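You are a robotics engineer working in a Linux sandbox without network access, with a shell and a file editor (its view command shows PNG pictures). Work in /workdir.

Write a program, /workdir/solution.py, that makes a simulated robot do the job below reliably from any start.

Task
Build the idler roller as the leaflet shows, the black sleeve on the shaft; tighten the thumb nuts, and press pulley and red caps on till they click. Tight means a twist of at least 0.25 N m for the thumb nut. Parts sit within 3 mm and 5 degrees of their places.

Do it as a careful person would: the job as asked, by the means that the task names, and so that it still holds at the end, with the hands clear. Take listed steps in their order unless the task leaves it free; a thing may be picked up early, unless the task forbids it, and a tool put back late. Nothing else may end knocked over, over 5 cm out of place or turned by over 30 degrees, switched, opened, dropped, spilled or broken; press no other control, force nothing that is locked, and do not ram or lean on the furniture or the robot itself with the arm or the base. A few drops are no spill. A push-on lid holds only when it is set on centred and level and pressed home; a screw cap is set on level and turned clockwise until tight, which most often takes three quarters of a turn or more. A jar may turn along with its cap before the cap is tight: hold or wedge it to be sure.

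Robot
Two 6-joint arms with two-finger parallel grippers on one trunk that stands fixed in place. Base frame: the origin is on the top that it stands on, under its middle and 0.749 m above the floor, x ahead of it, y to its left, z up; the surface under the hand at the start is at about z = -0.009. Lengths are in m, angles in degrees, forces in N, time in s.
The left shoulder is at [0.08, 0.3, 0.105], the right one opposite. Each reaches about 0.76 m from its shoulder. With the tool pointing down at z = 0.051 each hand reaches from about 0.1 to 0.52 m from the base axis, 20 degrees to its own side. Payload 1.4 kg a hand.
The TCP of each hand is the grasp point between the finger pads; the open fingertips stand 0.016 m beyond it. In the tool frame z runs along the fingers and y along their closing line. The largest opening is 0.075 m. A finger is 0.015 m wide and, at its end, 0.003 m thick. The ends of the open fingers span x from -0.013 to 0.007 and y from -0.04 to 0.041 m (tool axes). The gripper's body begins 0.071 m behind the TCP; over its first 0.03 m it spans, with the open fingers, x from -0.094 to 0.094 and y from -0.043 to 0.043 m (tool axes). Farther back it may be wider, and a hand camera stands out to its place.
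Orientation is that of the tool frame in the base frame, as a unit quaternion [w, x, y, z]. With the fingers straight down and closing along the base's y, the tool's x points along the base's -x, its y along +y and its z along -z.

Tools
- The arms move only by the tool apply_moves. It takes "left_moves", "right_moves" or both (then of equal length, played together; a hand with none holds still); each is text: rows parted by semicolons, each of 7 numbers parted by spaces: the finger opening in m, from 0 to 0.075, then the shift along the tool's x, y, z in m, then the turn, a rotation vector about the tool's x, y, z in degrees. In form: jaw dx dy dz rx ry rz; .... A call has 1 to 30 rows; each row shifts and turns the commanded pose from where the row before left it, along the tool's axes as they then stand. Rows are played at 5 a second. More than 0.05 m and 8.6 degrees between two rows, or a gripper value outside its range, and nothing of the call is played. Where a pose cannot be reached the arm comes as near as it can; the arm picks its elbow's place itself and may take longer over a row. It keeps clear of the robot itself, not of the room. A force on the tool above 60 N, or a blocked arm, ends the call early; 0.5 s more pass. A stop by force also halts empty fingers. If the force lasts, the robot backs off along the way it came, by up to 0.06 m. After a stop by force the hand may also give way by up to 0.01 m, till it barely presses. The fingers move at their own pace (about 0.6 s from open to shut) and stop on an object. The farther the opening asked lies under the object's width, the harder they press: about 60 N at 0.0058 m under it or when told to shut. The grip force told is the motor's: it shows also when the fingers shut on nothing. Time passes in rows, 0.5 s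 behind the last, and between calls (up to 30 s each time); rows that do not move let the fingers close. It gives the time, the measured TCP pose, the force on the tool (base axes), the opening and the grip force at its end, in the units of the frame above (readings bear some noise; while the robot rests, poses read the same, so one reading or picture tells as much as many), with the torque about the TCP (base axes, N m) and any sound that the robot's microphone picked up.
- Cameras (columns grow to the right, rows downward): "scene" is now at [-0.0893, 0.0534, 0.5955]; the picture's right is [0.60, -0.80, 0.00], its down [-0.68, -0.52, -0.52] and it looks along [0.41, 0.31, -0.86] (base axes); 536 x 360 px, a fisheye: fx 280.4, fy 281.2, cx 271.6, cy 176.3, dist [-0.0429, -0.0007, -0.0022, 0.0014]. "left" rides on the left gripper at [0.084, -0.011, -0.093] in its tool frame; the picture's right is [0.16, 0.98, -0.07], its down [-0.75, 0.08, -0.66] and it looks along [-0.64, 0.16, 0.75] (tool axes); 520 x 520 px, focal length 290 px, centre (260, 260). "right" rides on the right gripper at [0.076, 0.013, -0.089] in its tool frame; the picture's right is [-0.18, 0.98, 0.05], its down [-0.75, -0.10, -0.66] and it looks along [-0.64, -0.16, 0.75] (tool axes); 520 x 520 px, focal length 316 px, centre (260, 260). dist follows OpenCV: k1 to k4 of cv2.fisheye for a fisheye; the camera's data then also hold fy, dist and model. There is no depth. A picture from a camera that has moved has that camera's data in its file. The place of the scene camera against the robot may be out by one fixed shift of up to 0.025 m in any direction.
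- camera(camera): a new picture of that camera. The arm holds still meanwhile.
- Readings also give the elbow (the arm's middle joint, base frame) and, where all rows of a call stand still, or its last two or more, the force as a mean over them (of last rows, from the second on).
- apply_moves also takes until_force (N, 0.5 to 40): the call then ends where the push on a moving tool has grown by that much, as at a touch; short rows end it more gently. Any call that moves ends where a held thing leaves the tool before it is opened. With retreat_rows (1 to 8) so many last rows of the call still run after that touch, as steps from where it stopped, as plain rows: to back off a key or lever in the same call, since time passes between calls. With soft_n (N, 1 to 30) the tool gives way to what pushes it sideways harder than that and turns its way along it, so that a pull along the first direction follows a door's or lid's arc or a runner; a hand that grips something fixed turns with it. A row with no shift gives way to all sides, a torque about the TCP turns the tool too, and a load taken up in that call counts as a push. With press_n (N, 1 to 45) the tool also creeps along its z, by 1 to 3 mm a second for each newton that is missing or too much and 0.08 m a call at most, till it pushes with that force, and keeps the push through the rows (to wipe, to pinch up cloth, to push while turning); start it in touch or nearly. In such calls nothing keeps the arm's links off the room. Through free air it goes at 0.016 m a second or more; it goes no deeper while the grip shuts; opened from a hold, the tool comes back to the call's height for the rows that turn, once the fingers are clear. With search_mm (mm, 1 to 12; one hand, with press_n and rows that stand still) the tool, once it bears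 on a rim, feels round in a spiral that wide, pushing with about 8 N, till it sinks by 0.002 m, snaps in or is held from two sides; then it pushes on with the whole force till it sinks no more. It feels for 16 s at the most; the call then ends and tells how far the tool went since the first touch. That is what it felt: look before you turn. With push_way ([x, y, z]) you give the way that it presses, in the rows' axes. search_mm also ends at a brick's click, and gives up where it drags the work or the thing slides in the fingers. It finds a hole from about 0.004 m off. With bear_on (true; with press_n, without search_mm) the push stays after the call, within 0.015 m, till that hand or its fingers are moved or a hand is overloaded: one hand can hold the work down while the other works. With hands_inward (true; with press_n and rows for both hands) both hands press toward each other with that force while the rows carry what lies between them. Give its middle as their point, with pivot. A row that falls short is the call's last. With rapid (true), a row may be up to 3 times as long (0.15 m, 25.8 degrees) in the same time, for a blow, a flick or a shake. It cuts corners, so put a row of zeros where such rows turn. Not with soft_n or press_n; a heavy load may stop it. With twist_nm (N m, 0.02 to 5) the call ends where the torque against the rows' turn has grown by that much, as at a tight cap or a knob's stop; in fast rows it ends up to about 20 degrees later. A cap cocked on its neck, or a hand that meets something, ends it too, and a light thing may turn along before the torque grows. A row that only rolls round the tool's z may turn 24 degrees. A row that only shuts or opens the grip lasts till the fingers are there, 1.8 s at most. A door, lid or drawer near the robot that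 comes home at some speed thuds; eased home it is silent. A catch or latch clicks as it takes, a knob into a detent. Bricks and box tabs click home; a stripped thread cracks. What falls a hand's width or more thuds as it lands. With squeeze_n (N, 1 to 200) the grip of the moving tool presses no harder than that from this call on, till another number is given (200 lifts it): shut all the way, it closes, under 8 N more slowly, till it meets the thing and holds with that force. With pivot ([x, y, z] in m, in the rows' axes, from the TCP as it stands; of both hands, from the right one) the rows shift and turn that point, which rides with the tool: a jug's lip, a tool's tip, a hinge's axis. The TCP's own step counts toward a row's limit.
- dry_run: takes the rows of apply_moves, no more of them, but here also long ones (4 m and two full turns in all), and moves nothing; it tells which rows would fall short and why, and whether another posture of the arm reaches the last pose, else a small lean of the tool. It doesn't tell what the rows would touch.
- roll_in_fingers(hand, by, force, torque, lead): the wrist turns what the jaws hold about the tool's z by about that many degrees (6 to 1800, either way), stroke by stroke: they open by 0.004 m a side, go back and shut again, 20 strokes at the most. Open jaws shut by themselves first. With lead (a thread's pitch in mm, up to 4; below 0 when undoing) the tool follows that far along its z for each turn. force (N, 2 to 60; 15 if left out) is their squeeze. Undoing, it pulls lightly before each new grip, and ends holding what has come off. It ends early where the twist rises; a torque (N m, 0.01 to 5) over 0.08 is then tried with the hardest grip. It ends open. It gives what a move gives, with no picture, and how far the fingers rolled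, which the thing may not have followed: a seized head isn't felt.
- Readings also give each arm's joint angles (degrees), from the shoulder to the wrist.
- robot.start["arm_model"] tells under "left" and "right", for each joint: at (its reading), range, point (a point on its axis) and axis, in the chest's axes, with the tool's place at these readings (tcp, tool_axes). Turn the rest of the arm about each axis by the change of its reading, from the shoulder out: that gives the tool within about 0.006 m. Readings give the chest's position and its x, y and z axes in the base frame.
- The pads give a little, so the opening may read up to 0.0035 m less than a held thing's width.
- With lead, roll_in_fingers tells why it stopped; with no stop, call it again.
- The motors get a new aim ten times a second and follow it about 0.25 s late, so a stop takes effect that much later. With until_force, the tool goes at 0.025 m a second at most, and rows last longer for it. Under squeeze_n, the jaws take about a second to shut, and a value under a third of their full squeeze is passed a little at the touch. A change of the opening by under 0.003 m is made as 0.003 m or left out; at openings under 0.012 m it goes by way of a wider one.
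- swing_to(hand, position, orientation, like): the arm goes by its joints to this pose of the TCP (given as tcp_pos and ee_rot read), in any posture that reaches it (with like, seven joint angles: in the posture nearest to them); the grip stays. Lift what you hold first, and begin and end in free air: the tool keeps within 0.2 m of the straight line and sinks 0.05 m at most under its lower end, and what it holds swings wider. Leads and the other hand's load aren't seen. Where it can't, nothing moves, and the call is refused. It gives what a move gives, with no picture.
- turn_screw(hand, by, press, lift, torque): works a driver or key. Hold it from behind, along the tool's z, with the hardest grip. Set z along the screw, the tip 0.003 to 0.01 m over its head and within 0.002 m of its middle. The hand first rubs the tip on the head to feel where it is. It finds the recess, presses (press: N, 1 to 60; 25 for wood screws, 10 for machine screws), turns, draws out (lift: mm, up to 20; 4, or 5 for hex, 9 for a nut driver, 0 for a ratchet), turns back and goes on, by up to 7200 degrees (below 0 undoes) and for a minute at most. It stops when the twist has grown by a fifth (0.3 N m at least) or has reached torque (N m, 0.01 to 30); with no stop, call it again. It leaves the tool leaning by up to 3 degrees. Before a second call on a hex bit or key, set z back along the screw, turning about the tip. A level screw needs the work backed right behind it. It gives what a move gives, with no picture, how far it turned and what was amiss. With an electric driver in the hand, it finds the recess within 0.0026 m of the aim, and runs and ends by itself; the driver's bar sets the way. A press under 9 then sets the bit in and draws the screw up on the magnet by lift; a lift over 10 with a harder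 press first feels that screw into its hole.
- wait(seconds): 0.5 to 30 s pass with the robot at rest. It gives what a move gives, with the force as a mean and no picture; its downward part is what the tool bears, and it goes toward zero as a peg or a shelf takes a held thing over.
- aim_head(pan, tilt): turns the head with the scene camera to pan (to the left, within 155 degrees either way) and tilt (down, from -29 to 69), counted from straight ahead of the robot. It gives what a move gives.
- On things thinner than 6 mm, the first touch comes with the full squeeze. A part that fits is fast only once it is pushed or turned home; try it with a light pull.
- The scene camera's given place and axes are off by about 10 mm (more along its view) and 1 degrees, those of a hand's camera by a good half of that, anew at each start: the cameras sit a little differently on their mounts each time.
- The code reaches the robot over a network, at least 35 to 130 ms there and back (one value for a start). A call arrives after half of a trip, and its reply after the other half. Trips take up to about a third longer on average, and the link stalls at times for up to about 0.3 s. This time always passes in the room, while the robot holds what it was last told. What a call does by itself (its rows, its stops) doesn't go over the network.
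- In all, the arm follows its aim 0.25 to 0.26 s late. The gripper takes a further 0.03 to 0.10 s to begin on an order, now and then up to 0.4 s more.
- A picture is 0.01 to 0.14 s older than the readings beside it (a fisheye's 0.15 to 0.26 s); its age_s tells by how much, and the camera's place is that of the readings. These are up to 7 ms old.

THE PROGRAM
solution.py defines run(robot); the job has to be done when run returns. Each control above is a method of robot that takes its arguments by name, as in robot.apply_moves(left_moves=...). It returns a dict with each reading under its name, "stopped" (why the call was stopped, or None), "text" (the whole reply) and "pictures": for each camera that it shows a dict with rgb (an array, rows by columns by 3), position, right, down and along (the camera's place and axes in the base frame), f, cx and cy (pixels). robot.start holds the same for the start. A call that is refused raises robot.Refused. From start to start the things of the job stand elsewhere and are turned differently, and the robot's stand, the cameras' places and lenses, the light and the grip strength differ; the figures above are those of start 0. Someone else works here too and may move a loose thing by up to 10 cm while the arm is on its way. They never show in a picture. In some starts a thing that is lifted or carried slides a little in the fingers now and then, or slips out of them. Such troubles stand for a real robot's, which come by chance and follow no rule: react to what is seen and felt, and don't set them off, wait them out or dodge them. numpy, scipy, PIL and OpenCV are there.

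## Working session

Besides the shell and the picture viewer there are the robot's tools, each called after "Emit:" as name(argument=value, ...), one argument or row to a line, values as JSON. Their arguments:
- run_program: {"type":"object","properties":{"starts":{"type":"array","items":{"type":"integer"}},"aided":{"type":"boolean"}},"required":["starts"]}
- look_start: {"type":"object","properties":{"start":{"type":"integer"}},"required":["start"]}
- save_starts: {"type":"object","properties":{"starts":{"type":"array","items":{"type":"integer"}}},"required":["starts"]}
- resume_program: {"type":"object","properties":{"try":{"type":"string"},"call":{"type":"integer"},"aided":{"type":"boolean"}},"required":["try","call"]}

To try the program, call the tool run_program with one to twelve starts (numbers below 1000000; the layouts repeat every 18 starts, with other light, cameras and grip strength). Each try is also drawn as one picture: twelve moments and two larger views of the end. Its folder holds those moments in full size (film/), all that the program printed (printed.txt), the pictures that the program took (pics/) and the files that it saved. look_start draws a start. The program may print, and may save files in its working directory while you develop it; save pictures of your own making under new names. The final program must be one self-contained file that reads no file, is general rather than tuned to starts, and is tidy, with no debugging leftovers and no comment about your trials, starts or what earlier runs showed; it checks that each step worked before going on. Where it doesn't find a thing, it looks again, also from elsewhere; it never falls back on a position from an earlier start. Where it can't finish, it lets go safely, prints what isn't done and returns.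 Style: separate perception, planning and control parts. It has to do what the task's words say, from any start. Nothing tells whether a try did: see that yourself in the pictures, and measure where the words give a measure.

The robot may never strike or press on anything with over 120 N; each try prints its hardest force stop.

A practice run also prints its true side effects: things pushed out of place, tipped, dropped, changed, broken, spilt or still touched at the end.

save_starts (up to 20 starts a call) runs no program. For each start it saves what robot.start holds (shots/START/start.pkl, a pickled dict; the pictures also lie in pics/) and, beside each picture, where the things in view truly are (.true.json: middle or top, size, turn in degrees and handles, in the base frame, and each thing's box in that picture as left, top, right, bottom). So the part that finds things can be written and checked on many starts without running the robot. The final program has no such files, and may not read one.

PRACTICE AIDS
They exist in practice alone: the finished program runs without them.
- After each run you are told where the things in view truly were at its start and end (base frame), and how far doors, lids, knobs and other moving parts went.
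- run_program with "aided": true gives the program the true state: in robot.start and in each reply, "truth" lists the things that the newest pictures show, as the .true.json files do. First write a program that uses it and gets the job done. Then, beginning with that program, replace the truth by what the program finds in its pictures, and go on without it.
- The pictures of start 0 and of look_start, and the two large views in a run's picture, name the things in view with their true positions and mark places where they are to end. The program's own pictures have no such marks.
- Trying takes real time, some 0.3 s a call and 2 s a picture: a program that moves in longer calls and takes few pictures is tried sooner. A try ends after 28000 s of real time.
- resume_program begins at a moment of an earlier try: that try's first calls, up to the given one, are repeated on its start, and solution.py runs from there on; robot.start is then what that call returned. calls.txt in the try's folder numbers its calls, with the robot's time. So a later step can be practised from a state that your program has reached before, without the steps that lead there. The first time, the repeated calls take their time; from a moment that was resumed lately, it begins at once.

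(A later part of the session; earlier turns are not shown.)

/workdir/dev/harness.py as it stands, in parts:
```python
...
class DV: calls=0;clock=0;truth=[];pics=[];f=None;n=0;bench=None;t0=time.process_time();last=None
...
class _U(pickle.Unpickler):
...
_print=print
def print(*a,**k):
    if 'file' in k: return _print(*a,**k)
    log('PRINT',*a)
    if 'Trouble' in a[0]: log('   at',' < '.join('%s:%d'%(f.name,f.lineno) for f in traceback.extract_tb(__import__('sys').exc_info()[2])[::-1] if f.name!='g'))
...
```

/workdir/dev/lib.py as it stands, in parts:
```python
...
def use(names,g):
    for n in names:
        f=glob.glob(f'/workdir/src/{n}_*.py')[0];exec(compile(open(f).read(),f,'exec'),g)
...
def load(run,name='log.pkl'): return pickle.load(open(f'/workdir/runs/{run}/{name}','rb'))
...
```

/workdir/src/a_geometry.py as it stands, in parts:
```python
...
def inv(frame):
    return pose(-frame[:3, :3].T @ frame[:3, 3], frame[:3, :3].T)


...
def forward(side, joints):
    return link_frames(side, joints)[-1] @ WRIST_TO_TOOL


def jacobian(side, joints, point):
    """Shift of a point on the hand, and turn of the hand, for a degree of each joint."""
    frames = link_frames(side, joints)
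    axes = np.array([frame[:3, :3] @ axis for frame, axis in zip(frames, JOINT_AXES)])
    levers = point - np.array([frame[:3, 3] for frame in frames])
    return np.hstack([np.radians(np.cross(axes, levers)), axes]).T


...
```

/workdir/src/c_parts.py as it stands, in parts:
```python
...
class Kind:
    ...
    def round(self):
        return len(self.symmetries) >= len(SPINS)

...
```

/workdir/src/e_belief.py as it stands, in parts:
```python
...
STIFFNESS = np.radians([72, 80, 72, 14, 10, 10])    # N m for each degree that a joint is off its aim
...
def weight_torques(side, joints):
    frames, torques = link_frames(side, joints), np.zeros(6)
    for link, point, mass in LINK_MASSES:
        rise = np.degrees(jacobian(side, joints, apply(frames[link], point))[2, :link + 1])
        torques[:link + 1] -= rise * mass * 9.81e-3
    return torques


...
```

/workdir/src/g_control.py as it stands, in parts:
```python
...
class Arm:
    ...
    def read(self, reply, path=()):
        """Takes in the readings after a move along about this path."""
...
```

```bash
cd /workdir && cat src/j_*.py; cat dev/harness.py
```

```text
# ======================================================================================
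# The job: the steps of the leaflet
# ======================================================================================

ENDS = {"right": 1, "left": -1}
HOLLOW_UP, HOLLOW_DOWN = np.array([-Y, -Z, X]).T, np.array([Y, Z, X]).T
SHAFT_BACK, SHAFT_FORWARD, MOUTH_X = -11.0, 5.5, 77.0   # along the bed
SHELLS_END = PEDESTAL_X + SHELL_HALF
SHAFT_LIFT = 10.0                                       # degrees, for the sleeve to pass over the shell
NUT_TRAVEL, PITCH, NUT_OPENING = 8.5, 0.95, 38.0
TIGHT = 0.4                                             # N m, with a margin for the wrist's friction
RED_CAP_Z = 54.3
ATTEMPTS = 6


class Job(Hands):
    """Builds the roller step by step. A step that fails is begun again from how things are then."""

    def __init__(self, robot):
        super().__init__(robot)
        self.clicks_before = {}     # thing to be pressed on -> clicks heard before it was set on

    def steps(self):
        yield "finding the bed and the parts", self.prepare
        for name, end in ENDS.items():
            yield f"the {name} lower shell", functools.partial(self.lay_lower_shell, end)
        yield "the shaft", self.lay_shaft
        yield "the sleeve", self.slide_on_sleeve
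        yield "setting on the pulley", self.set_on_pulley
        yield "pressing the pulley home", self.press_pulley
        for name, end in ENDS.items():
            yield f"the {name} upper shell", functools.partial(self.lay_upper_shell, end)
        for name, end in ENDS.items():
            yield f"the {name} bearing cap", functools.partial(self.set_on_cap, end)
        for (name, end), (row, across) in itertools.product(ENDS.items(), (("far", 1), ("near", -1))):
            yield f"the {row} {name} thumb nut", functools.partial(self.screw_on_nut, end, across)
        for name, end in ENDS.items():
            yield f"setting on the {name} red cap", functools.partial(self.set_on_red_cap, end)
            yield f"pressing the {name} red cap home", functools.partial(self.press_red_cap, end)

    def persist(self, name, step):
        """Whether a step gets done in a few attempts."""
        for attempt in range(ATTEMPTS):
            try:
                if attempt:
                    self.free_hands()
                if attempt and step != self.prepare:
                    self.check_bed()
                step()
                return True
            except Trouble as trouble:
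                print(f"Trouble with {name}: {trouble}.")
        return False

    def stand_clear(self):
        self.free_hands()
        for arm in self.arms.values():
            self.park(arm)

    def place(self, x, y, z, matrix=np.eye(3)):
        return pose(np.array([x, y, z]) * self.belief.scale, matrix)

    def on_axis(self, x, lift=0.0):
        """A place on the shaft's axis, with its right end lifted by some degrees."""
        place = self.place(x, 0, AXIS_Z - 0.3) @ ALONG_X
        return turned(place, Y * -lift, self.place(-SHELLS_END, 0, AXIS_Z)[:3, 3])

    def along(self, place):
        return place[0, 3] / self.belief.scale

    def sitting(self, kind, place):
        """The built-in thing of a kind at about this place, if there is one."""
        return next((thing for thing in self.belief.all(kind) if thing.place is not None and gap(thing.place, place)[0] < 25), None)

    def leave(self, arm, thing, place, **limits):
        self.release(arm)
        self.lift(arm, 35)
        self.confirm(arm, thing, place, **limits)

    def lay_lower_shell(self, end):
        seat = self.place(end * PEDESTAL_X, 0, AXIS_Z, HOLLOW_UP)
        arm, shell, (*_, seat) = self.fetch(SHELL, way_in(seat, Z * 30))
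        self.hover(arm, shell, shifted(seat, Z * 7), 5, (1.3, 1.5, 0.6, 2, 2, 2))
        if not self.lower(arm, arm.held[shell].pose, seat, 2.5, self.to_and_fro()):
            raise Trouble("the shell does not go into its seat")
        self.leave(arm, shell, seat, most_tilt=15)

    def to_and_fro(self):
        return [self.bed.pose[:3, 0] * offset for offset in (1, -1, 1.5, -1.5, 2, -2, 2.5, -2.5, 3, -3)]

    def lay_shaft(self):
        arm, shaft, (*_, seat) = self.fetch(SHAFT, way_in(self.on_axis(SHAFT_BACK), Z * 45))
        self.hover(arm, shaft, shifted(seat, Z * 4), 8, (1, 1, 1.5, 1, 1, 10))
        arm.glide(self.bed.pose @ shifted(seat, Z * 2) @ inv(arm.held[shaft].pose), 5)
        self.lower(arm, arm.held[shaft].pose, seat, 3, [])
        self.leave(arm, shaft, seat, most_shift=6, most_tilt=2)

    def camera_outward(self, tools):
        """Rates hand poses by whether the camera looks over the held part at the bed."""
        return np.where(tools[:, :3, 0] @ self.bed.pose[:3, 0] > 0, 0, np.inf)

    def behind_head(self, shaft, others=None):
        """Puts the left fingertips behind the shaft's head; returns their pose in the tool frame."""
        head = Z * -SHAFT_HALF * self.belief.scale
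        return self.touch(self.arms["left"], shaft, head, self.bed.pose[:3, 0], 0, (0.1, 0.1, 6), others)

    def advance_shaft(self, shaft, tips):
        """Pushes the shaft forward with the left fingertips."""
        left = self.arms["left"]
        start, goal = self.along(self.place_of(left, tips)), SHAFT_FORWARD - SHAFT_HALF
        for x in np.linspace(start, goal, 2 + int(abs(goal - start) / 7))[1:]:
            left.settle(self.bed.pose @ self.place(x, 0, AXIS_Z), (1, 2, 2, 4, 4, 4), tips, tries=3)
        self.belief.mount(shaft, self.on_axis(SHAFT_FORWARD))

    def thread(self, kind, half, later, wish):
        """Holds a part's bore before the end of the shaft, and pushes the shaft into it from behind.

        Returns the part, its pose in the right tool, the later places and the left fingertips' pose in their tool.
        """
        left, right, shaft = self.arms["left"], self.arms["right"], self.belief.all(SHAFT)[0]
        outside = self.on_axis(SHAFT_FORWARD + SHAFT_HALF + half + 5)
        places = [shifted(self.on_axis(MOUTH_X + half), Z * 45), shifted(outside, Z * 35), outside, self.on_axis(MOUTH_X + half)]
        _, thing, (_, over, outside, ready, *later) = self.fetch(kind, places + later, ("right",), wish)
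        mouth = pose(Z * -half * self.belief.scale * np.sign(ready[0, 2]))
        self.belief.mount(shaft, self.on_axis(self.along(shaft.place)))
        self.measure(right, shaft, (0.1, 0.1, 6), 0.05)
        for place in (over, shifted(outside, Z * 3)):
            self.see(right, self.bed, thing)
            right.glide(self.bed.pose @ place @ inv(right.held[thing].pose))
        if self.along(shaft.place) + SHAFT_HALF > MOUTH_X - 2:
            self.align(right, thing, shifted(outside, Z * 5), (1, 1, 2, 3, 3, 10), mouth)
            for place in line(shifted(outside, Z * 5), shifted(ready, Z * 5 - X * 4), 6):
                right.settle(self.bed.pose @ place @ mouth, (1.5, 1.5, 1, 3, 3, 10), right.held[thing].pose @ mouth, tries=3)
            self.belief.mount(shaft, self.on_axis(SHAFT_BACK))
        right.glide(self.bed.pose @ shifted(ready, X * 2) @ inv(right.held[thing].pose), 5)
        others = [self.belief.joints("right", self.bed.pose @ place @ inv(right.held[thing].pose)) for place in (ready, *later)]
        tips = self.behind_head(shaft, others)
        self.align(right, thing, ready, (0.6, 0.6, 1.5, 2, 2, 8), mouth)
        self.advance_shaft(shaft, tips)
        carried, way = right.held[thing].pose, self.bed.pose[:3, 0]

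        def entered():
            return self.along(self.place_of(left, tips)) + 2 * SHAFT_HALF - self.along(self.place_of(right, carried @ mouth)) > 6

        pushes = [Push(right, (right.tool @ carried @ mouth)[:3, 3], -way), Push(left, (left.tool @ tips)[:3, 3], way)]
        if not self.link.wriggle(pushes, 4, spiral(way), entered):
            self.link.relax(left, right)
            right.glide(shifted(right.tool, way * 15), 4)
            raise Trouble(f"the {kind.name} does not go onto the shaft")
        self.link.relax(left, right)
        right.held = {}
        self.belief.mount(thing, self.place_of(right, carried))
        return thing, carried, later, tips

    def slide_on_sleeve(self):
        """Threads the sleeve on, lifts the shaft's end by it and slides it over the right shell to the middle."""
        left, right = self.arms["left"], self.arms["right"]
        start = MOUTH_X + SLEEVE_HALF - 2
        later = [self.on_axis(start, SHAFT_LIFT), self.on_axis(PEDESTAL_X, SHAFT_LIFT), self.on_axis(0, SHAFT_LIFT), self.on_axis(0)]

        def wish(tools):
            return self.camera_outward(tools) + 10 * (tools[:, :3, 2] @ self.bed.pose[:3, 0])**2

        sleeve, carried, (*_, seat), tips = self.thread(SLEEVE, SLEEVE_HALF, later, wish)
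        spin = inv(self.on_axis(0)) @ seat

        def go(x, lift):
            tool = self.bed.pose @ self.on_axis(x, lift) @ spin @ inv(carried)
            right.nudge(self.belief.joints("right", tool) - right.joints, free=lift == SHAFT_LIFT)

        right.set_jaws(0, squeeze_n=8)
        go(start, 0)
        right.bias = right.bias + right.lead_for(Z * 1.5)
        for lift in np.linspace(0, SHAFT_LIFT, 5)[1:]:
            go(start, lift)
        for x in np.linspace(start, 15, 11)[1:]:
            go(x, SHAFT_LIFT)
        left.glide(shifted(left.tool, self.bed.pose[:3, 0] * (SHAFT_BACK - SHAFT_FORWARD)))
        for x, lift in ((6, SHAFT_LIFT), (-1, SHAFT_LIFT), (-1, 6), (-1, 3.5)):
            go(x, lift)
        right.bias = np.zeros(6)
        self.lower(right, carried, seat, 3, self.to_and_fro())
        self.belief.mount(self.belief.all(SHAFT)[0], self.on_axis(SHAFT_BACK))
        left.glide(shifted(left.tool, Z * 10 - self.bed.pose[:3, 0] * 15))
        self.leave(right, sleeve, seat, most_shift=3.5, most_tilt=3)

    def set_on_pulley(self):
        left, right, clicks = self.arms["left"], self.arms["right"], self.link.clicks
        pulley, carried, (seat,), tips = self.thread(PULLEY, PULLEY_HALF, [self.on_axis(MOUTH_X + PULLEY_HALF)], self.camera_outward)
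        self.clicks_before[pulley], way = clicks, self.bed.pose[:3, 0]
        pushes = [Push(right, (right.tool @ carried)[:3, 3], -way), Push(left, (left.tool @ tips)[:3, 3], way)]
        short = self.place_of(right, carried)[0, 3] - seat[0, 3]
        self.link.ramp({right: pushes[0].aim(6, shift=-way * short), left: pushes[1].aim(6)}, rows=8)
        self.link.relax(left, right)
        self.leave(right, pulley, seat, most_shift=6, most_tilt=8)

    def press_pulley(self):
        """Presses the pulley on with the right fingertips, against the left ones behind the shaft's head."""
        left, right, way = self.arms["left"], self.arms["right"], self.bed.pose[:3, 0]
        shaft, pulley = self.belief.all(SHAFT)[0], self.belief.all(PULLEY)[0]
        self.belief.mount(pulley, self.on_axis(self.along(pulley.place)))
        left_tips = self.behind_head(shaft)
        self.advance_shaft(shaft, left_tips)
        right_tips = self.touch(right, pulley, np.array([0, 2, PULLEY_HALF * self.belief.scale]), -way, 20, (0.1, 0.1, 4))
        if self.link.clicks == self.clicks_before[pulley]:
            self.link.press([Push(right, (right.tool @ right_tips)[:3, 3], unit(-way - Z * 0.1)),
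                             Push(left, (left.tool @ left_tips)[:3, 3], unit(way - Z * 0.1))], travel=5)
        right.glide(shifted(right.tool, way * 15 + Z * 10))
        self.measure(left, shaft, (0.1, 0.1, 2), 0.05)
        self.advance_shaft(shaft, left_tips)
        left.glide(shifted(left.tool, -way * 15 + Z * 10))
        if self.link.clicks == self.clicks_before[pulley]:
            raise Trouble("the pulley did not click")
        self.belief.mount(pulley, self.on_axis(SHAFT_HALF))

    def lay_upper_shell(self, end):
        def crosswise(tools):
            return np.where(abs(tools[:, :3, 1] @ self.bed.pose[:3, 0]) < 0.5, 0, np.inf)

        seat = self.place(end * PEDESTAL_X, 0, AXIS_Z, HOLLOW_DOWN)
        arm, shell, (*_, seat) = self.fetch(SHELL, way_in(seat, Z * 35), wish=crosswise)
        self.hover(arm, shell, shifted(seat, Z * 6), 6, (1, 1.5, 0.5, 1.5, 2, 2))
        if not self.lower(arm, arm.held[shell].pose, seat, 1, self.to_and_fro()):
            raise Trouble("the shell does not go down on the shaft")
        self.leave(arm, shell, seat)

    def set_on_cap(self, end):
        seat = self.place(end * PEDESTAL_X, 0, AXIS_Z)
        studs = (STUD_TOP - AXIS_Z) * self.belief.scale
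        arm, cap, (*_, seat) = self.fetch(CAP, way_in(seat, Z * 45))
        self.hover(arm, cap, shifted(seat, Z * (studs - 1)), 5, (0.5, 0.5, 1.5, 2, 2, 0.8))
        carried = arm.held[cap].pose
        if not self.lower(arm, carried, shifted(seat, Z * (studs - 6)), 3, spiral(Z)):
            raise Trouble("the cap does not go onto the studs")
        arm.glide(self.bed.pose @ shifted(seat, Z * 5) @ inv(carried), 4)
        if not self.lower(arm, carried, seat, 2, self.to_and_fro()):
            raise Trouble("the cap does not go down on the shell")
        self.leave(arm, cap, seat)

    def screw_on_nut(self, end, across):
        """Sets a nut on its stud and turns it down, stroke by stroke, till it is tight."""
        def upright(tools):
            return np.where(tools[:, 2, 2] < -0.992, 0, np.inf)

        seat = self.place(end * PEDESTAL_X, across * STUD_Y, AXIS_Z + EAR)
        start = shifted(seat, Z * NUT_TRAVEL * self.belief.scale)
        grasp, width = NUT.grasps[TILTS.index(0)], NUT.widths[0]
        strokes = {arm: self.planner.stroke(arm.side, way_in(self.bed.pose @ seat, Z * 15), grasp)
                   for arm in self.nearest_arms(apply(self.bed.pose, seat[:3, 3]))}
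        arm = max(strokes, key=lambda arm: min(len(strokes[arm]), 26))
        turns, nut, carried = strokes[arm], self.sitting(NUT, seat), None
        if len(turns) < 4:
            raise Trouble("no hand can turn a nut there")
        if nut:
            self.travel(arm, self.bed.pose @ shifted(start, Z * 25) @ turns[len(turns) // 2] @ grasp, NUT_OPENING)
            self.measure(arm, nut, (0.2, 0.2, 3), 0.3)
            arm.glide(self.bed.pose @ start @ turns[len(turns) // 2] @ grasp)
        else:
            _, nut, (*_, start) = self.fetch(NUT, way_in(start, Z * 25), (arm.side,), upright)
            self.hover(arm, nut, shifted(start, Z * 4), 3.5, (0.5, 0.5, 1.2, 1.5, 1.5, 30))
            if not self.lower(arm, arm.held[nut].pose, start, 1.5, spiral(Z)):
                raise Trouble("the nut does not go onto its stud")
            carried = arm.held.pop(nut).pose
            self.belief.mount(nut, start)

        def spun(some_turns, rise, hold):
            frame = self.bed.pose @ shifted(seat, Z * (nut.place[2, 3] - seat[2, 3] + rise))
            return [self.belief.joints(arm.side, frame @ each @ hold) for each in some_turns]

        def reached():
            return int(np.argmin([gap(arm.tool, self.bed.pose @ seat @ each @ grasp)[1] for each in turns]))

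        stiff = 0
        for _ in range(int(np.ceil((NUT_TRAVEL + 4) / PITCH * 45 / (len(turns) - 1)))):
            if carried is not None:
                near_seat = nut.place[2, 3] - seat[2, 3] < 2
                stiff = stiff + 1 if self.twist(arm, spun(turns[reached():], -2, inv(carried)), 8 * near_seat) else 0
                self.link.relax(arm)
                arm.set_jaws(NUT_OPENING)
                arm.renew_aim()
            if stiff >= 2:
                break
            arm.follow(spun(turns[reached()::-1], 2, grasp))
            self.belief.mount(nut, shifted(seat, Z * (nut.place[2, 3] - seat[2, 3])) @ turns[0])
            if not (self.measure(arm, nut, (0.2, 0.2, 1), 0.3) or self.measure(arm, nut, (0.4, 0.4, 3), 1)):
                raise Trouble("the nut is not seen on its stud")
            arm.settle(nut.pose @ grasp, (1.2, 1.5, 1.5, 2, 2, 10))
            carried = self.grip(arm, nut, grasp, width)
        arm.set_jaws(NUT_OPENING)
        self.lift(arm, 30)
        if nut.place[2, 3] - seat[2, 3] > 2:
            raise Trouble("the nut does not run down to the cap")
        self.belief.mount(nut, seat)

    def twist(self, arm, path, weight):
        """Turns the hand along a path, bearing down so that the bed stays put; returns whether the nut got stiff."""
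        lead = arm.lead_for(-Z * weight)
        aims = np.array(arm.aims_along(path)) + lead
        for part in np.array_split(np.arange(len(path)), 1 + len(path) // 16):
            try:
                arm.play(aims[part], np.array(path)[part], rest=0, twist_nm=TIGHT)
            except Trouble as stop:
                if "torque grew" not in str(stop):
                    raise
                return True
            if arm.moment[2] > TIGHT:
                return True
        return False

    def set_on_red_cap(self, end):
        seat = self.place(end * PEDESTAL_X, 0, RED_CAP_Z)
        cap = self.sitting(CAP, seat)
        arm, red_cap, (*_, seat) = self.fetch(RED_CAP, way_in(seat, Z * 30))
        self.clicks_before[red_cap] = self.link.clicks
        self.measure(arm, cap, (0.5, 0.5, 0.1), (0.1, 0.1, 1))
        seat = shifted(seat, (cap.place[:3, 3] - seat[:3, 3]) * [1, 1, 0])
        self.hover(arm, red_cap, shifted(seat, Z * 5.5), 3.5, (0.5, 0.5, 1.2, 2, 2, 30))
        if not self.lower(arm, arm.held[red_cap].pose, seat, 2.5, spiral(Z)):
            raise Trouble("the red cap does not go onto its nipple")
        self.leave(arm, red_cap, shifted(seat, Z), most_shift=3, most_tilt=12)

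    def press_red_cap(self, end):
        red_cap = self.sitting(RED_CAP, self.place(end * PEDESTAL_X, 0, RED_CAP_Z))
        if self.link.clicks == self.clicks_before[red_cap]:
            arm = self.nearest_arms(red_cap.middle)[0]
            self.park(self.arms[OPPOSITE[arm.side]])
            tips = self.touch(arm, red_cap, Z * RED_HEIGHT * self.belief.scale, -Z, 0, 0.5)
            self.link.press([Push(arm, (arm.tool @ tips)[:3, 3], -Z)], travel=3)
            self.lift(arm, 30)
        if self.link.clicks == self.clicks_before[red_cap]:
            raise Trouble("the red cap did not click")


def run(robot):
    job = Job(robot)
    to_do = list(job.steps())
    while to_do and job.persist(*to_do[0]):
        to_do.pop(0)
    job.persist("standing clear", job.stand_clear)
    print("Not done: " + ", ".join(name for name, _ in to_do) + "." if to_do else "The idler roller is built.")
# ---- development harness ----
import pickle,time,traceback,base64,zlib,os
np.set_printoptions(precision=2,suppress=True,linewidth=200)
NAMES={'bearing shell':SHELL,'idler shaft':SHAFT,'roller sleeve':SLEEVE,'belt pulley':PULLEY,'bearing cap':CAP,'thumb nut':NUT,'nipple cap':RED_CAP,'bearing bed':BED}
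class DV: calls=0;clock=0;truth=[];pics=[];f=None;n=0;bench=None;t0=time.process_time();last=None
def log(*a):
    if DV.f is None: DV.f=open('log.txt','w')
    print('%4d %6.1f'%(DV.calls,DV.clock),*[round(float(x),2) if isinstance(x,(float,np.floating)) else x for x in a],file=DV.f,flush=True)
class Proxy:
    def __init__(s,r): s.r=r;s.start=r.start;s.Refused=r.Refused
    def __getattr__(s,n):
        def f(**k):
            DV.calls+=1
            try: r=getattr(s.r,n)(**k)
            except s.Refused as e: log('REFUSED',n,str(e)[:300]);raise
            DV.clock=r.get('clock',DV.clock)
            if n=='camera': DV.truth=r.get('truth') or [];DV.n+=1
            else: DV.last=r
            x=[l for l in r['text'].split('\n') if l.strip() and 'joints allow' not in l and not l.startswith(('left_','right_','clock','chest','head pan'))] if n!='camera' or 'heard' in r['text'] else []
            if x or r.get('stopped'): log('  >>',n,{a:b for a,b in k.items() if 'moves' not in a and a not in('position','orientation')},' | '.join(x)[:600])
            return r
        return f
def truth_of(thing):
    c=[t for t in DV.truth if NAMES.get(t['name']) is thing.kind]
    if c:
        t=min(c,key=lambda t:norm(np.array(t['centre'])*1000-thing.middle))
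        if norm(np.array(t['centre'])*1000-thing.middle)<60: return t
def wrap(cls,name,after=None,before=None):
    f=getattr(cls,name)
    def g(*a,**k):
        if before: before(*a,**k)
        r=f(*a,**k)
        if after: after(r,*a,**k)
        return r
    setattr(cls,name,g)
def rec(picture):
    if not hasattr(picture,'rec'):
        picture.rec=dict(n=DV.n,call=DV.calls,focal=picture.focal,centre=picture.centre+.5,white=picture.white,fits=[],truth=DV.truth,jpg=cv2.imencode('.jpg',picture.rgb,[1,96,cv2.IMWRITE_JPEG_SAMPLING_FACTOR,cv2.IMWRITE_JPEG_SAMPLING_FACTOR_444])[1].tobytes() if picture.size[0]!=520 else None);DV.pics.append(picture.rec)
    return picture.rec
def _pic(p,s,arm): rec(p).update(side=arm.side,camera=p.camera,tool=arm.tool,width=arm.width,joints=arm.joints,scale=s.belief.scale,table=s.belief.table,things=[(t.kind.name,t.pose) for t in s.belief.things])
wrap(Eyes,'picture',_pic)
_refine=refine
def refine(*a,**k):
    DV.fit=_refine(*a,**k);return DV.fit
def _match(r,s,picture,thing,doubt,starts=()):
    f=r or DV.fit;d=difference(f.pose,thing.pose)
    rec(picture)['fits'].append(dict(kind=thing.kind.name,prior=inv(picture.camera)@thing.pose,pose=inv(picture.camera)@f.pose,camera=picture.camera,doubt=doubt,ok=bool(r),support=f.support))
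    log('    p%d'%DV.n,thing.kind.name,'ok' if r else 'NOT SEEN','s%.2f v%.2f'%(f.support,f.shown),d.round(1),'m%.0f'%(d@np.linalg.solve(doubt,d)))
wrap(Eyes,'match',_match)
def _settle(r,s,goal,tol,carried=np.eye(4),**k): log('   settle',r,DV.calls-DV.c0,(s.misfit(goal,tol,carried)[0]*tol).round(1))
wrap(Arm,'settle',_settle,lambda *a,**k:setattr(DV,'c0',DV.calls))
wrap(Bench,'calibrate_camera',lambda r,s,arm:log('mount',arm.side,r,s.eyes.mounts[arm.side][:3,3],s.eyes.whites[arm.side]))
def state(b):
    B=b.belief;log('scale',B.scale*100,'table',B.table)
    for s in SIDES: log(s,B.values[s,'offsets'],difference(B.values[s,'base'],pose(arm_base(s))),difference(B.values[s,'hand'],np.eye(4)))
    for t in B.things: log('  ',t.kind.name,t.middle.round(1),t.pose[:3,2],t.pose[2,1],t.place is not None)
class _P(pickle.Pickler):
    def persistent_id(s,o):
        if isinstance(o,Proxy): return 'robot'
        if isinstance(o,Kind): return 'k'+o.name
        if isinstance(o,type) and globals().get(o.__name__) is o and o.__name__!='Rotation': return 'c'+o.__name__
        if isinstance(o,Outline): return 'none'
class _U(pickle.Unpickler):
    def persistent_load(s,i): return DV.robot if i=='robot' else None if i=='none' else globals()[i[1:]] if i[0]=='c' else [k for k in NAMES.values() if k.name==i[1:]][0]
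def checkpoint(b,name):
    f=b.planner.furniture;b.planner.furniture=[];_P(open('ck%04d.pkl'%DV.calls,'wb')).dump(b);b.planner.furniture=f;log('== CHECKPOINT',name,'cpu',time.process_time()-DV.t0)
def restore(robot):
    import io
    b=_U(io.BytesIO(zlib.decompress(base64.b64decode(CK)))).load();b.belief.resize();b.furnish();DV.calls=CK_CALL;return b
def bedrel(t):
    u=[x for x in DV.truth if x['name']=='bearing bed']
    if u: DV.bedt=u[0]
    u=getattr(DV,'bedt',None)
    if u: return (rot(Z*-(u['yaw']%180-180))@(np.array(t['centre'])-[*u['centre'][:2],u['foot_top_z'][0]])*1000).round(1)
def tr(b,thing):
    t=truth_of(thing)
    if t: log('  TRUTH',thing.kind.name,bedrel(t),t['yaw'],t['tilt'],'belief',apply(inv(b.bed.pose),thing.middle).round(1))
def onbed():
    return ' '.join('%s%s/%s'%(t['name'].split()[-1][:3],bedrel(t),t['tilt']) for t in DV.truth if t['name'] in NAMES and t['name']!='bearing bed' and bedrel(t) is not None and abs(bedrel(t)[0])<110 and abs(bedrel(t)[1])<50)
class Stop(Exception): pass
_print=print
def print(*a,**k):
    if 'file' in k: return _print(*a,**k)
    log('PRINT',*a)
    if 'Trouble' in a[0]: log('   at',' < '.join('%s:%d'%(f.name,f.lineno) for f in traceback.extract_tb(__import__('sys').exc_info()[2])[::-1] if f.name!='g'))
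_persist=Job.persist
def persist(b,name,step):
    names=[n for n,_ in b.steps()];i=names.index(name) if name in names else 99
    if i<getattr(b,'dev_done',0): return True
    if i>=globals().get('STOP',999): raise Stop
    log('== STEP',i,name);r=_persist(b,name,step);log('== RESULT',i,r,onbed(),'bed',getattr(DV,'bedt',{}).get('centre'),getattr(DV,'bedt',{}).get('yaw'))
    if i==0: state(b)
    if r and i<99: b.dev_done=i+1;checkpoint(b,name)
    if not r and globals().get('QUIT'): raise Stop
    return r
Job.persist=persist
_run=run;_Job=Job
def run(robot):
    global Job
    DV.robot=robot=Proxy(robot);b=None
    try:
        b=DV.bench=restore(robot) if 'CK' in globals() else Job(robot)
        def once(robot):
            global Job
            Job=_Job;return b
        if 'main' in globals(): main(b)
        Job=once;_run(robot)
    except Stop: pass
    except Exception: log('CRASH',traceback.format_exc()[-1500:]);_print(traceback.format_exc()[-80:])
    log('END cpu',time.process_time()-DV.t0);pickle.dump(DV.pics,open('pics.pkl','wb'))
def _n0(s,step,**k): DV.nj=s.joints;DV.na=s.aim-s.motors
def verbose(): wrap(Arm,'nudge',lambda r,s,step,**k:log('      nudge',step.round(2),'got',(s.joints-DV.nj).round(2),'lead',DV.na.round(1),(s.aim-s.motors).round(1)),_n0)
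def forces(): return [np.round(DV.last[s+'_force']) for s in SIDES]
wrap(Planner,'first_leg',lambda r,s,things,e:log(' LEG',r.thing.kind.name,r.thing.middle.round(),r.side,[i for i,g in enumerate(r.thing.kind.grasps) if np.allclose(g,r.grasp)],r.stopover and r.stopover.stations[-1][:3,3].round()))
wrap(Hands,'grip',lambda r,s,arm,thing,grasp,width:log('  grip',arm.width,width,difference(r,inv(grasp)).round(1)))
wrap(Hands,'align',lambda r,s,arm,thing,*a:tr(s,thing))
wrap(Hands,'measure',lambda r,s,arm,thing,*a:(log('  measure',r,thing.kind.name,thing.place[:3,3].round(1)),tr(s,thing)))
wrap(Hands,'lower',lambda r,s,arm,carried,place,*a:log('  lower',r,difference(s.place_of(arm,carried),place).round(1)))
wrap(Link,'ramp',lambda r,s,aims,**k:log('    ramp',*[(a.side[0],apply(inv(a.belief.bed.pose)@a.tool,FINGERTIPS).round(1).tolist()) for a in aims],*forces()))
wrap(Eyes,'other_way_round',lambda r,s,p,t,f:t.kind in (SHAFT,SHELL) and log('      other way','%.2f'%DV.fit.support,'FLIPPED' if r is not None else ''))
wrap(Job,'twist',lambda r,s,arm,path,w:log('  twist',r,len(path),w,arm.moment,arm.width))
```

```bash
cd /workdir && cat dev/x1.py dev/x2.py dev/sum.sh dev/lg.sh build.py; tail -40 runs/042_start11/log.txt; ls runs | tail -12
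```

```text
def main(b):
    self=b
    left, right, way = self.arms["left"], self.arms["right"], self.bed.pose[:3, 0]
    shaft, pulley = self.belief.all(SHAFT)[0], self.belief.all(PULLEY)[0]
    self.belief.mount(pulley, self.on_axis(self.along(pulley.place)))
    b.lt = self.behind_head(shaft)
    self.advance_shaft(shaft, b.lt)
    b.rt = self.touch(right, pulley, np.array([0, 2, PULLEY_HALF * self.belief.scale]), -way, 20, (0.1, 0.1, 4))
    checkpoint(b,'ready');raise Stop
def main(b):
    left, right, way = b.arms["left"], b.arms["right"], b.bed.pose[:3, 0]
    P=[Push(right,(right.tool@b.rt)[:3,3],unit(-way-Z*DB)),Push(left,(left.tool@b.lt)[:3,3],unit(way-Z*DB))]
    base={p:p.arm.joints for p in P};c=b.link.clicks
    log('J',(b.bed.pose[:3,:3].T@jacobian('left',left.joints,P[1].point)[:3]).round(1).tolist());b.eyes.picture(left)
    for F in range(4,FM,6):
        b.link.ramp({p.arm:p.aim(F,shift=p.way*2*(p is P[0])) for p in P})
        log(F,'aim',(left.aim-base[P[1]]).round(1),'got',(left.joints-base[P[1]]).round(1),left.moment);b.eyes.picture(left);log(onbed()[-52:])
        if b.link.clicks>c: break
    raise Stop
# sum.sh runprefix : steps and troubles
for d in /workdir/runs/$1*; do echo "--- $(basename $d)"; grep -a "PRINT\|   at \|LEG\|CRASH\|Error\|END\|>>\|REFUSED" $d/log.txt | sed 's/  */ /g; s/\[ /[/g; s/\. / /g; s/\.\]/]/g; s/^ *\([0-9]*\) [0-9.]* /\1 /' | cut -c1-${W:-200}; done
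# lg.sh run from [to]
awk -v a=$2 -v b=${3:-99999} '$1+0>=a && $1+0<=b' /workdir/runs/$1/log.txt | grep -v "True [0-9]*$\|False [0-9]*$\| left \[\| right \[" | sed 's/  */ /g; s/\[ /[/g; s/\. / /g; s/ \]/]/g; s/^ *\([0-9]*\) [0-9.]* /\1 /; s/ p[0-9]* / /; s/ ok / /' | cut -c1-${W:-400}
import sys,glob,base64,zlib,re
# usage: build.py [dev suffix files | checkpoint.pkl | code ...]
s=''.join(open(f).read() for f in sorted(glob.glob('/workdir/src/?_*.py')))
for f in sys.argv[1:]:
    if f.endswith('.pkl'): s+='\nCK=%r\nCK_CALL=%d\n'%(base64.b64encode(zlib.compress(open(f,'rb').read())),int(re.findall(r'ck(\d+)',f)[0]))
    else: s+='\n\n'+(open(f).read() if f.endswith('.py') else f+'\n')
s=s.rstrip('\n')+'\n'
compile(s,'solution.py','exec');open('/workdir/solution.py','w').write(s);print(len(s.split('\n')),'lines',len(s),'bytes')
 350    0.0 J [[-2.9, -1.0, -3.7, -1.8, 0.8, 0.2], [8.4, -0.8, -3.0, -1.4, 2.2, -0.2], [0.0, -7.9, -4.9, -1.3, -2.3, 0.7]]
 352  560.0     ramp ('r', [93.8, 1.2, 31.5]) ('l', [-77.1, -3.3, 34.3]) [-3.  4.  0.] [ 2. -2. -1.]
 352  560.0 4 aim [-0.5 -0.2 -0.8 -1.7  1.1  0.5] got [ 0.   0.  -0.1  0.   0.   0. ] [ 0.   -0.02 -0.03]
 353  560.0 . ]/90 sle[ 1.  -0.3 33. ]/90 pul[80.5 -0.9 33. ]/89
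 354  562.0     ramp ('r', [91.8, 0.6, 31.7]) ('l', [-76.8, -2.7, 34.0]) [-4.  8. -1.] [ 3. -8.  1.]
 354  562.0 10 aim [-1.3 -0.5 -1.9 -4.3  2.9  1.2] got [-0.  -0.  -0.1  0.   0.2  0. ] [-0.03 -0.04 -0.02]
 355  562.0 . ]/90 sle[ 1.  -0.3 33. ]/90 pul[80.5 -0.9 33. ]/90
 356  563.9     ramp ('r', [90.3, 0.4, 31.7]) ('l', [-75.6, -1.1, 32.3]) [-4. 15. -0.] [  4. -13.  -1.]
 356  563.9 16 aim [-2.1 -0.7 -3.  -6.8  4.6  1.9] got [-0.1 -0.  -0.2  0.   1.1  0. ] [ 0.04 -0.03 -0.02]
 357  563.9 . ]/90 sle[ 1.  -0.3 33. ]/90 pul[80.5 -0.9 33. ]/90
 358  565.9     ramp ('r', [88.1, -0.2, 29.8]) ('l', [-75.2, 0.2, 30.5]) [-7. 20. -1.] [  6. -20.   0.]
 358  565.9 22 aim [-2.9 -1.  -4.2 -9.4  6.3  2.6] got [-0.1 -0.  -0.2  0.3  2.   0.1] [ 0.06 -0.02 -0.04]
 359  565.9 . ]/90 sle[ 1.  -0.3 33. ]/90 pul[80.5 -0.9 33. ]/90
 360  567.9   >> apply_moves {} heard: snap
 360  567.9     ramp ('r', [78.6, -0.2, 32.7]) ('l', [-70.3, 12.0, 21.8]) [-8. 22. -3.] [  5. -21.  -0.]
 360  567.9 28 aim [ -3.6  -1.3  -5.3 -12.    8.1   3.3] got [-0.3 -0.  -0.7  0.3  7.1  0.2] [ 0.13 -0.05  0.01]
 361  567.9 . ]/90 sle[-1.2 -0.7 34. ]/90 pul[75.4 -0.5 34. ]/90
 361  567.9 END cpu 0.23
034_start8
035_start8
036_start8
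037_start8
038_start8
039_start8
040_start1
040_start11
040_start16
040_start8
041_start11
042_start11
```

View /workdir/start0/pics/000_scene.png

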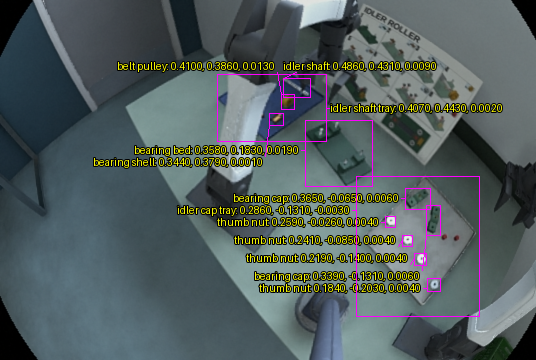

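```bash
cd /workdir && cat dev/lib.py dev/show.py | head -80; cat > /tmp/a.py <<'E'
exec(open('dev/lib.py').read())
import pickle
P=pickle.load(open('runs/042_start11/pics.pkl','rb'))
for p in P:
    bed=[t for n,t in p['things'] if n=='bed'][0]
    T=inv(bed)@p['tool']; print(p['call'],T[:3].round(2).tolist(),p['joints'].round(1),p['width'])
print(bed[:3,0])
E
python /tmp/a.py; python dev/show.py 042_start11 3 420 351:-:110 353:-:110 355:-:110 357:-:110 359:-:110 361:-:110
```

```text
import glob,pickle,time,sys
def src(*names):
    return ''.join(open(glob.glob(f'/workdir/src/{n}_*.py')[0]).read() for n in names)
def use(names,g):
    for n in names:
        f=glob.glob(f'/workdir/src/{n}_*.py')[0];exec(compile(open(f).read(),f,'exec'),g)
import numpy as np,cv2
np.set_printoptions(precision=2,suppress=True,linewidth=200)
def load(run,name='log.pkl'): return pickle.load(open(f'/workdir/runs/{run}/{name}','rb'))
def grid(ims,cols,out='/workdir/v/a.png'):
    h=max(i.shape[0] for i in ims);w=max(i.shape[1] for i in ims)
    ims=[cv2.copyMakeBorder(np.ascontiguousarray(i),0,h-i.shape[0],0,w-i.shape[1],0) for i in ims]
    while len(ims)%cols: ims.append(np.zeros_like(ims[0]))
    cv2.imwrite(out,np.vstack([np.hstack(ims[i:i+cols]) for i in range(0,len(ims),cols)])[:,:,::-1])
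def overlay(pic,items,size=260,text='',flip=True,gamma=.7,pad=1.25,full=False):
    """items: (shape,pose[,blockers])"""
    U=[]
    for it in items:
        i,_=pic.contour(*it);U.append(pic.trace(it[0],i,it[1])[1])
    u=U[0] if len(U) and len(U[0]) and not full else np.array([[0,0],pic.size]);c=(u.min(0)+u.max(0))/2;r=(u.max(0)-u.min(0)).max()/2*(1 if full else pad)+(0 if full else 4);s=size/2/r*(-1 if flip else 1)
    im=cv2.warpAffine(pic.rgb,np.array([[s,0,size/2-c[0]*s],[0,s,size/2-c[1]*s]]),(size,size),flags=cv2.INTER_CUBIC)
    im=(255*(im/255.)**gamma).astype(np.uint8)
    for u,col in zip(U,[(0,255,0),(255,0,255),(255,255,0),(0,255,255),(255,0,0)]*9):
        for p in ((u-c)*s+size/2): cv2.circle(im,tuple(np.round(p).astype(int).tolist()),0 if abs(s)<2.5 else 1,col,-1)
    cv2.putText(im,text,(3,13),0,.42,(255,255,255),3);cv2.putText(im,text,(3,13),0,.42,(200,0,0))
    return im
def plot(series,w=500,h=300,title='',xl=None,yl=None,line=False):
    im=np.full((h,w,3),255,np.uint8);X=np.concatenate([np.asarray(s[0],float) for s in series]);Y=np.concatenate([np.asarray(s[1],float) for s in series])
    xl=xl or (X.min()-1e-9,X.max()+1e-9);yl=yl or (Y.min()-1e-9,Y.max()+1e-9)
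    px=lambda x,y:(int(40+(x-xl[0])/(xl[1]-xl[0])*(w-50)),int(np.clip(h-20-(y-yl[0])/(yl[1]-yl[0])*(h-40),0,h-1)))
    for t in np.linspace(0,1,7):
        x=xl[0]+t*(xl[1]-xl[0]);y=yl[0]+t*(yl[1]-yl[0])
        cv2.line(im,px(x,yl[0]),px(x,yl[1]),(220,)*3);cv2.line(im,px(xl[0],y),px(xl[1],y),(220,)*3)
        cv2.putText(im,'%.3g'%x,(px(x,0)[0]-12,h-5),0,.35,0);cv2.putText(im,'%.3g'%y,(0,px(0,y)[1]+3),0,.35,0)
    for s,c in zip(series,[(255,0,0),(0,0,255),(0,160,0),(200,0,200),(0,0,0),(255,150,0),(0,200,200)]*5):
        P=[px(x,y) for x,y in zip(*s)]
        for p in P: cv2.circle(im,p,2,c,-1)
        if line: cv2.polylines(im,[np.array(P)],False,c)
    cv2.putText(im,title,(50,14),0,.5,0);return im
# show.py run cols size spec...   spec = call[:kindprefix[:pad]] ; no kind -> whole picture ; kind '-' raw zoom on the fingertips
exec(open('/workdir/dev/lib.py').read());use('abcd',globals())
KN={k.name:k for k in (BED,*PARTS)}
def getpic(run,call,R=None):
    run=glob.glob(f'/workdir/runs/{run}')[0];R=R or pickle.load(open(run+'/pics.pkl','rb'));R=[r for r in R if 'side' in r]
    i=min(range(len(R)),key=lambda i:abs(R[i]['call']-call));r=R[i]
    fs=[f for f in sorted(glob.glob(run+'/pics/*.png'),key=lambda f:int(f.split('/')[-1].split('_')[0])) if 'scene' not in f]
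    rgb=cv2.imdecode(np.frombuffer(r['jpg'],np.uint8),1) if r.get('jpg') else cv2.imread(fs[len(fs)-len(R)+i])[:,:,::-1].copy()
    for k in KN.values(): k.resize(r['scale'])
    return Picture(rgb,r['focal'],r['centre'],r['camera'],r['white'],[(hand_shape(r['side'],round(r['width'])),r['tool'])]),r
if __name__=='__main__':
    ims=[];run=sys.argv[1]
    for spec in sys.argv[4:]:
        if '_' in spec: run=spec;continue
        s=spec.split(':');P,r=getpic(run,int(s[0]));F=r['fits'];size=int(sys.argv[3])
        if len(s)>1 and s[1]=='-':
            u=P.project(apply(r['tool'],[0,0,TIP])).astype(int);h=int(s[2]) if len(s)>2 else 90;k=size/2/h
            im=cv2.warpAffine(P.rgb,np.array([[-k,0,size/2+u[0]*k],[0,-k,size/2+u[1]*k]]),(size,size),flags=cv2.INTER_CUBIC);im=(255*(im/255.)**.7).astype(np.uint8);cv2.putText(im,str(r['call']),(3,13),0,.45,(255,255,0));ims.append(im);continue
        if len(s)>1: F=sorted(F,key=lambda f:s[1] not in f['kind'])
        items=[(KN[f['kind']].shape,P.camera@f['pose']) for f in F]
        items=[(a,b,[x for x in items if x[1] is not b]) for a,b in items]
        ims.append(overlay(P,items,size,'%d '%r['call']+' '.join('%.2f'%f['support'] for f in F[:4]),full=len(s)==1,pad=float(s[2]) if len(s)>2 else 1.6))
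    grid(ims,int(sys.argv[2]))Traceback (most recent call last):
  File "/tmp/a.py", line 6, in <module>
    T=inv(bed)@p['tool']; print(p['call'],T[:3].round(2).tolist(),p['joints'].round(1),p['width'])
      ^^^
NameError: name 'inv' is not defined. Did you mean: 'int'?
```

View /workdir/v/a.png

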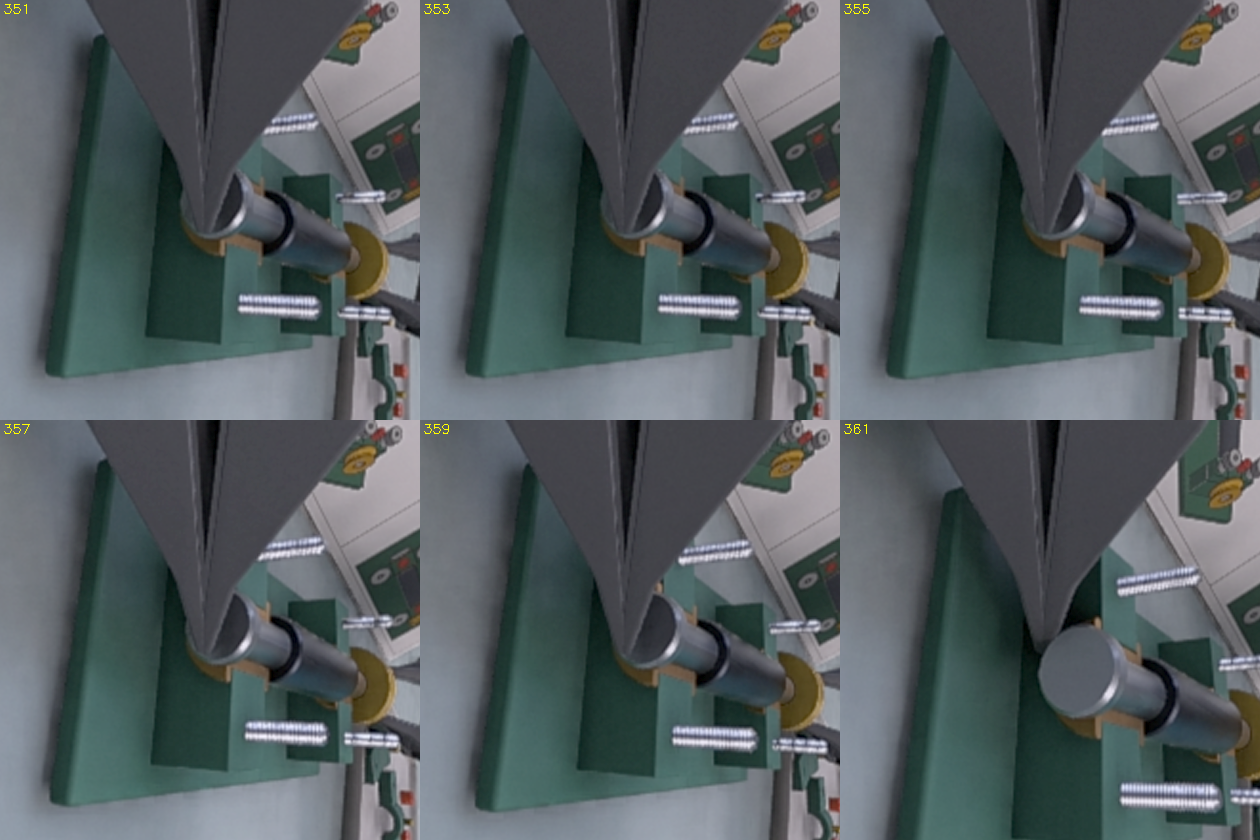

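```bash
cd /workdir && cat > /tmp/a.py <<'E'
exec(open('dev/lib.py').read());use('abcdefghij',globals());exec(open('dev/harness.py').read())
import pickle
DV.robot=None
b=_U(open('runs/041_start11/ck0350.pkl','rb')).load()
P=pickle.load(open('runs/042_start11/pics.pkl','rb'))
FM=[None,([-3,4,0],[0,-.02,-.03]),([-4,8,-1],[-.03,-.04,-.02]),([-4,15,0],[.04,-.03,-.02]),([-7,20,-1],[.06,-.02,-.04]),([-8,22,-3],[.13,-.05,.01])]
for p,fm in zip(P,FM):
    bed=[t for n,t in p['things'] if n=='bed'][0]
    T=inv(bed)@p['tool']; _print(p['call'],T[:3].round(2).tolist(),p['joints'].round(1),p['width'])
    if fm:
        q=p['joints'];J=jacobian('left',q,forward('left',q)[:3,3]);tau=np.degrees(J[:3]).T@np.array(fm[0])/1000+J[3:].T@np.array(fm[1]);_print('  tau',-tau,'deg',-tau/STIFFNESS)
_print(bed[:3,0],b.belief.values['left','offsets'],weight_torques('left',q))
E
python /tmp/a.py
```

```text
351 [[-0.46, -0.4, 0.79, -88.7], [-0.89, 0.15, -0.44, 4.08], [0.06, -0.9, -0.42, 40.27]] [-36.1  41.4   6.7 -89.6 -58.6  47.1] 0.0
353 [[-0.46, -0.4, 0.79, -88.49], [-0.89, 0.15, -0.44, 4.23], [0.06, -0.9, -0.42, 40.56]] [-36.1  41.4   6.6 -89.5 -58.6  47.1] 0.0
  tau [ 0.1  -0.29 -1.24 -0.56  0.43  0.09] deg [ 0.08 -0.21 -0.98 -2.28  2.44  0.5 ]
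355 [[-0.46, -0.4, 0.79, -88.21], [-0.89, 0.15, -0.44, 4.71], [0.06, -0.9, -0.43, 40.31]] [-36.1  41.4   6.6 -89.5 -58.3  47.1] 0.0
  tau [-0.65 -0.91 -2.31 -0.97  0.48  0.21] deg [-0.51 -0.65 -1.84 -3.97  2.77  1.22]
357 [[-0.45, -0.41, 0.79, -87.06], [-0.89, 0.16, -0.43, 6.15], [0.05, -0.9, -0.44, 38.83]] [-36.2  41.4   6.5 -89.5 -57.4  47.1] 0.0
  tau [-2.67 -0.79 -3.19 -1.47  0.63  0.27] deg [-2.12 -0.57 -2.54 -6.03  3.62  1.56]
359 [[-0.44, -0.42, 0.79, -86.68], [-0.9, 0.16, -0.42, 7.29], [0.05, -0.89, -0.45, 37.1]] [-36.3  41.4   6.5 -89.3 -56.5  47.3] 0.0
  tau [-2.89 -1.65 -4.94 -2.25  0.9   0.4 ] deg [-2.3  -1.18 -3.93 -9.22  5.13  2.27]
361 [[-0.39, -0.46, 0.8, -81.81], [-0.92, 0.18, -0.34, 18.07], [0.01, -0.87, -0.5, 29.2]] [-36.4  41.4   6.  -89.2 -51.4  47.4] 0.0
  tau [-3.35 -2.9  -6.23 -2.88  0.5   0.55] deg [ -2.67  -2.07  -4.96 -11.77   2.84   3.14]
[ 0.26 -0.97 -0.  ] [-0.23  1.26  0.13  0.38  0.72  2.02] [ 0.   10.99  5.61  1.13  0.37 -0.  ]
```

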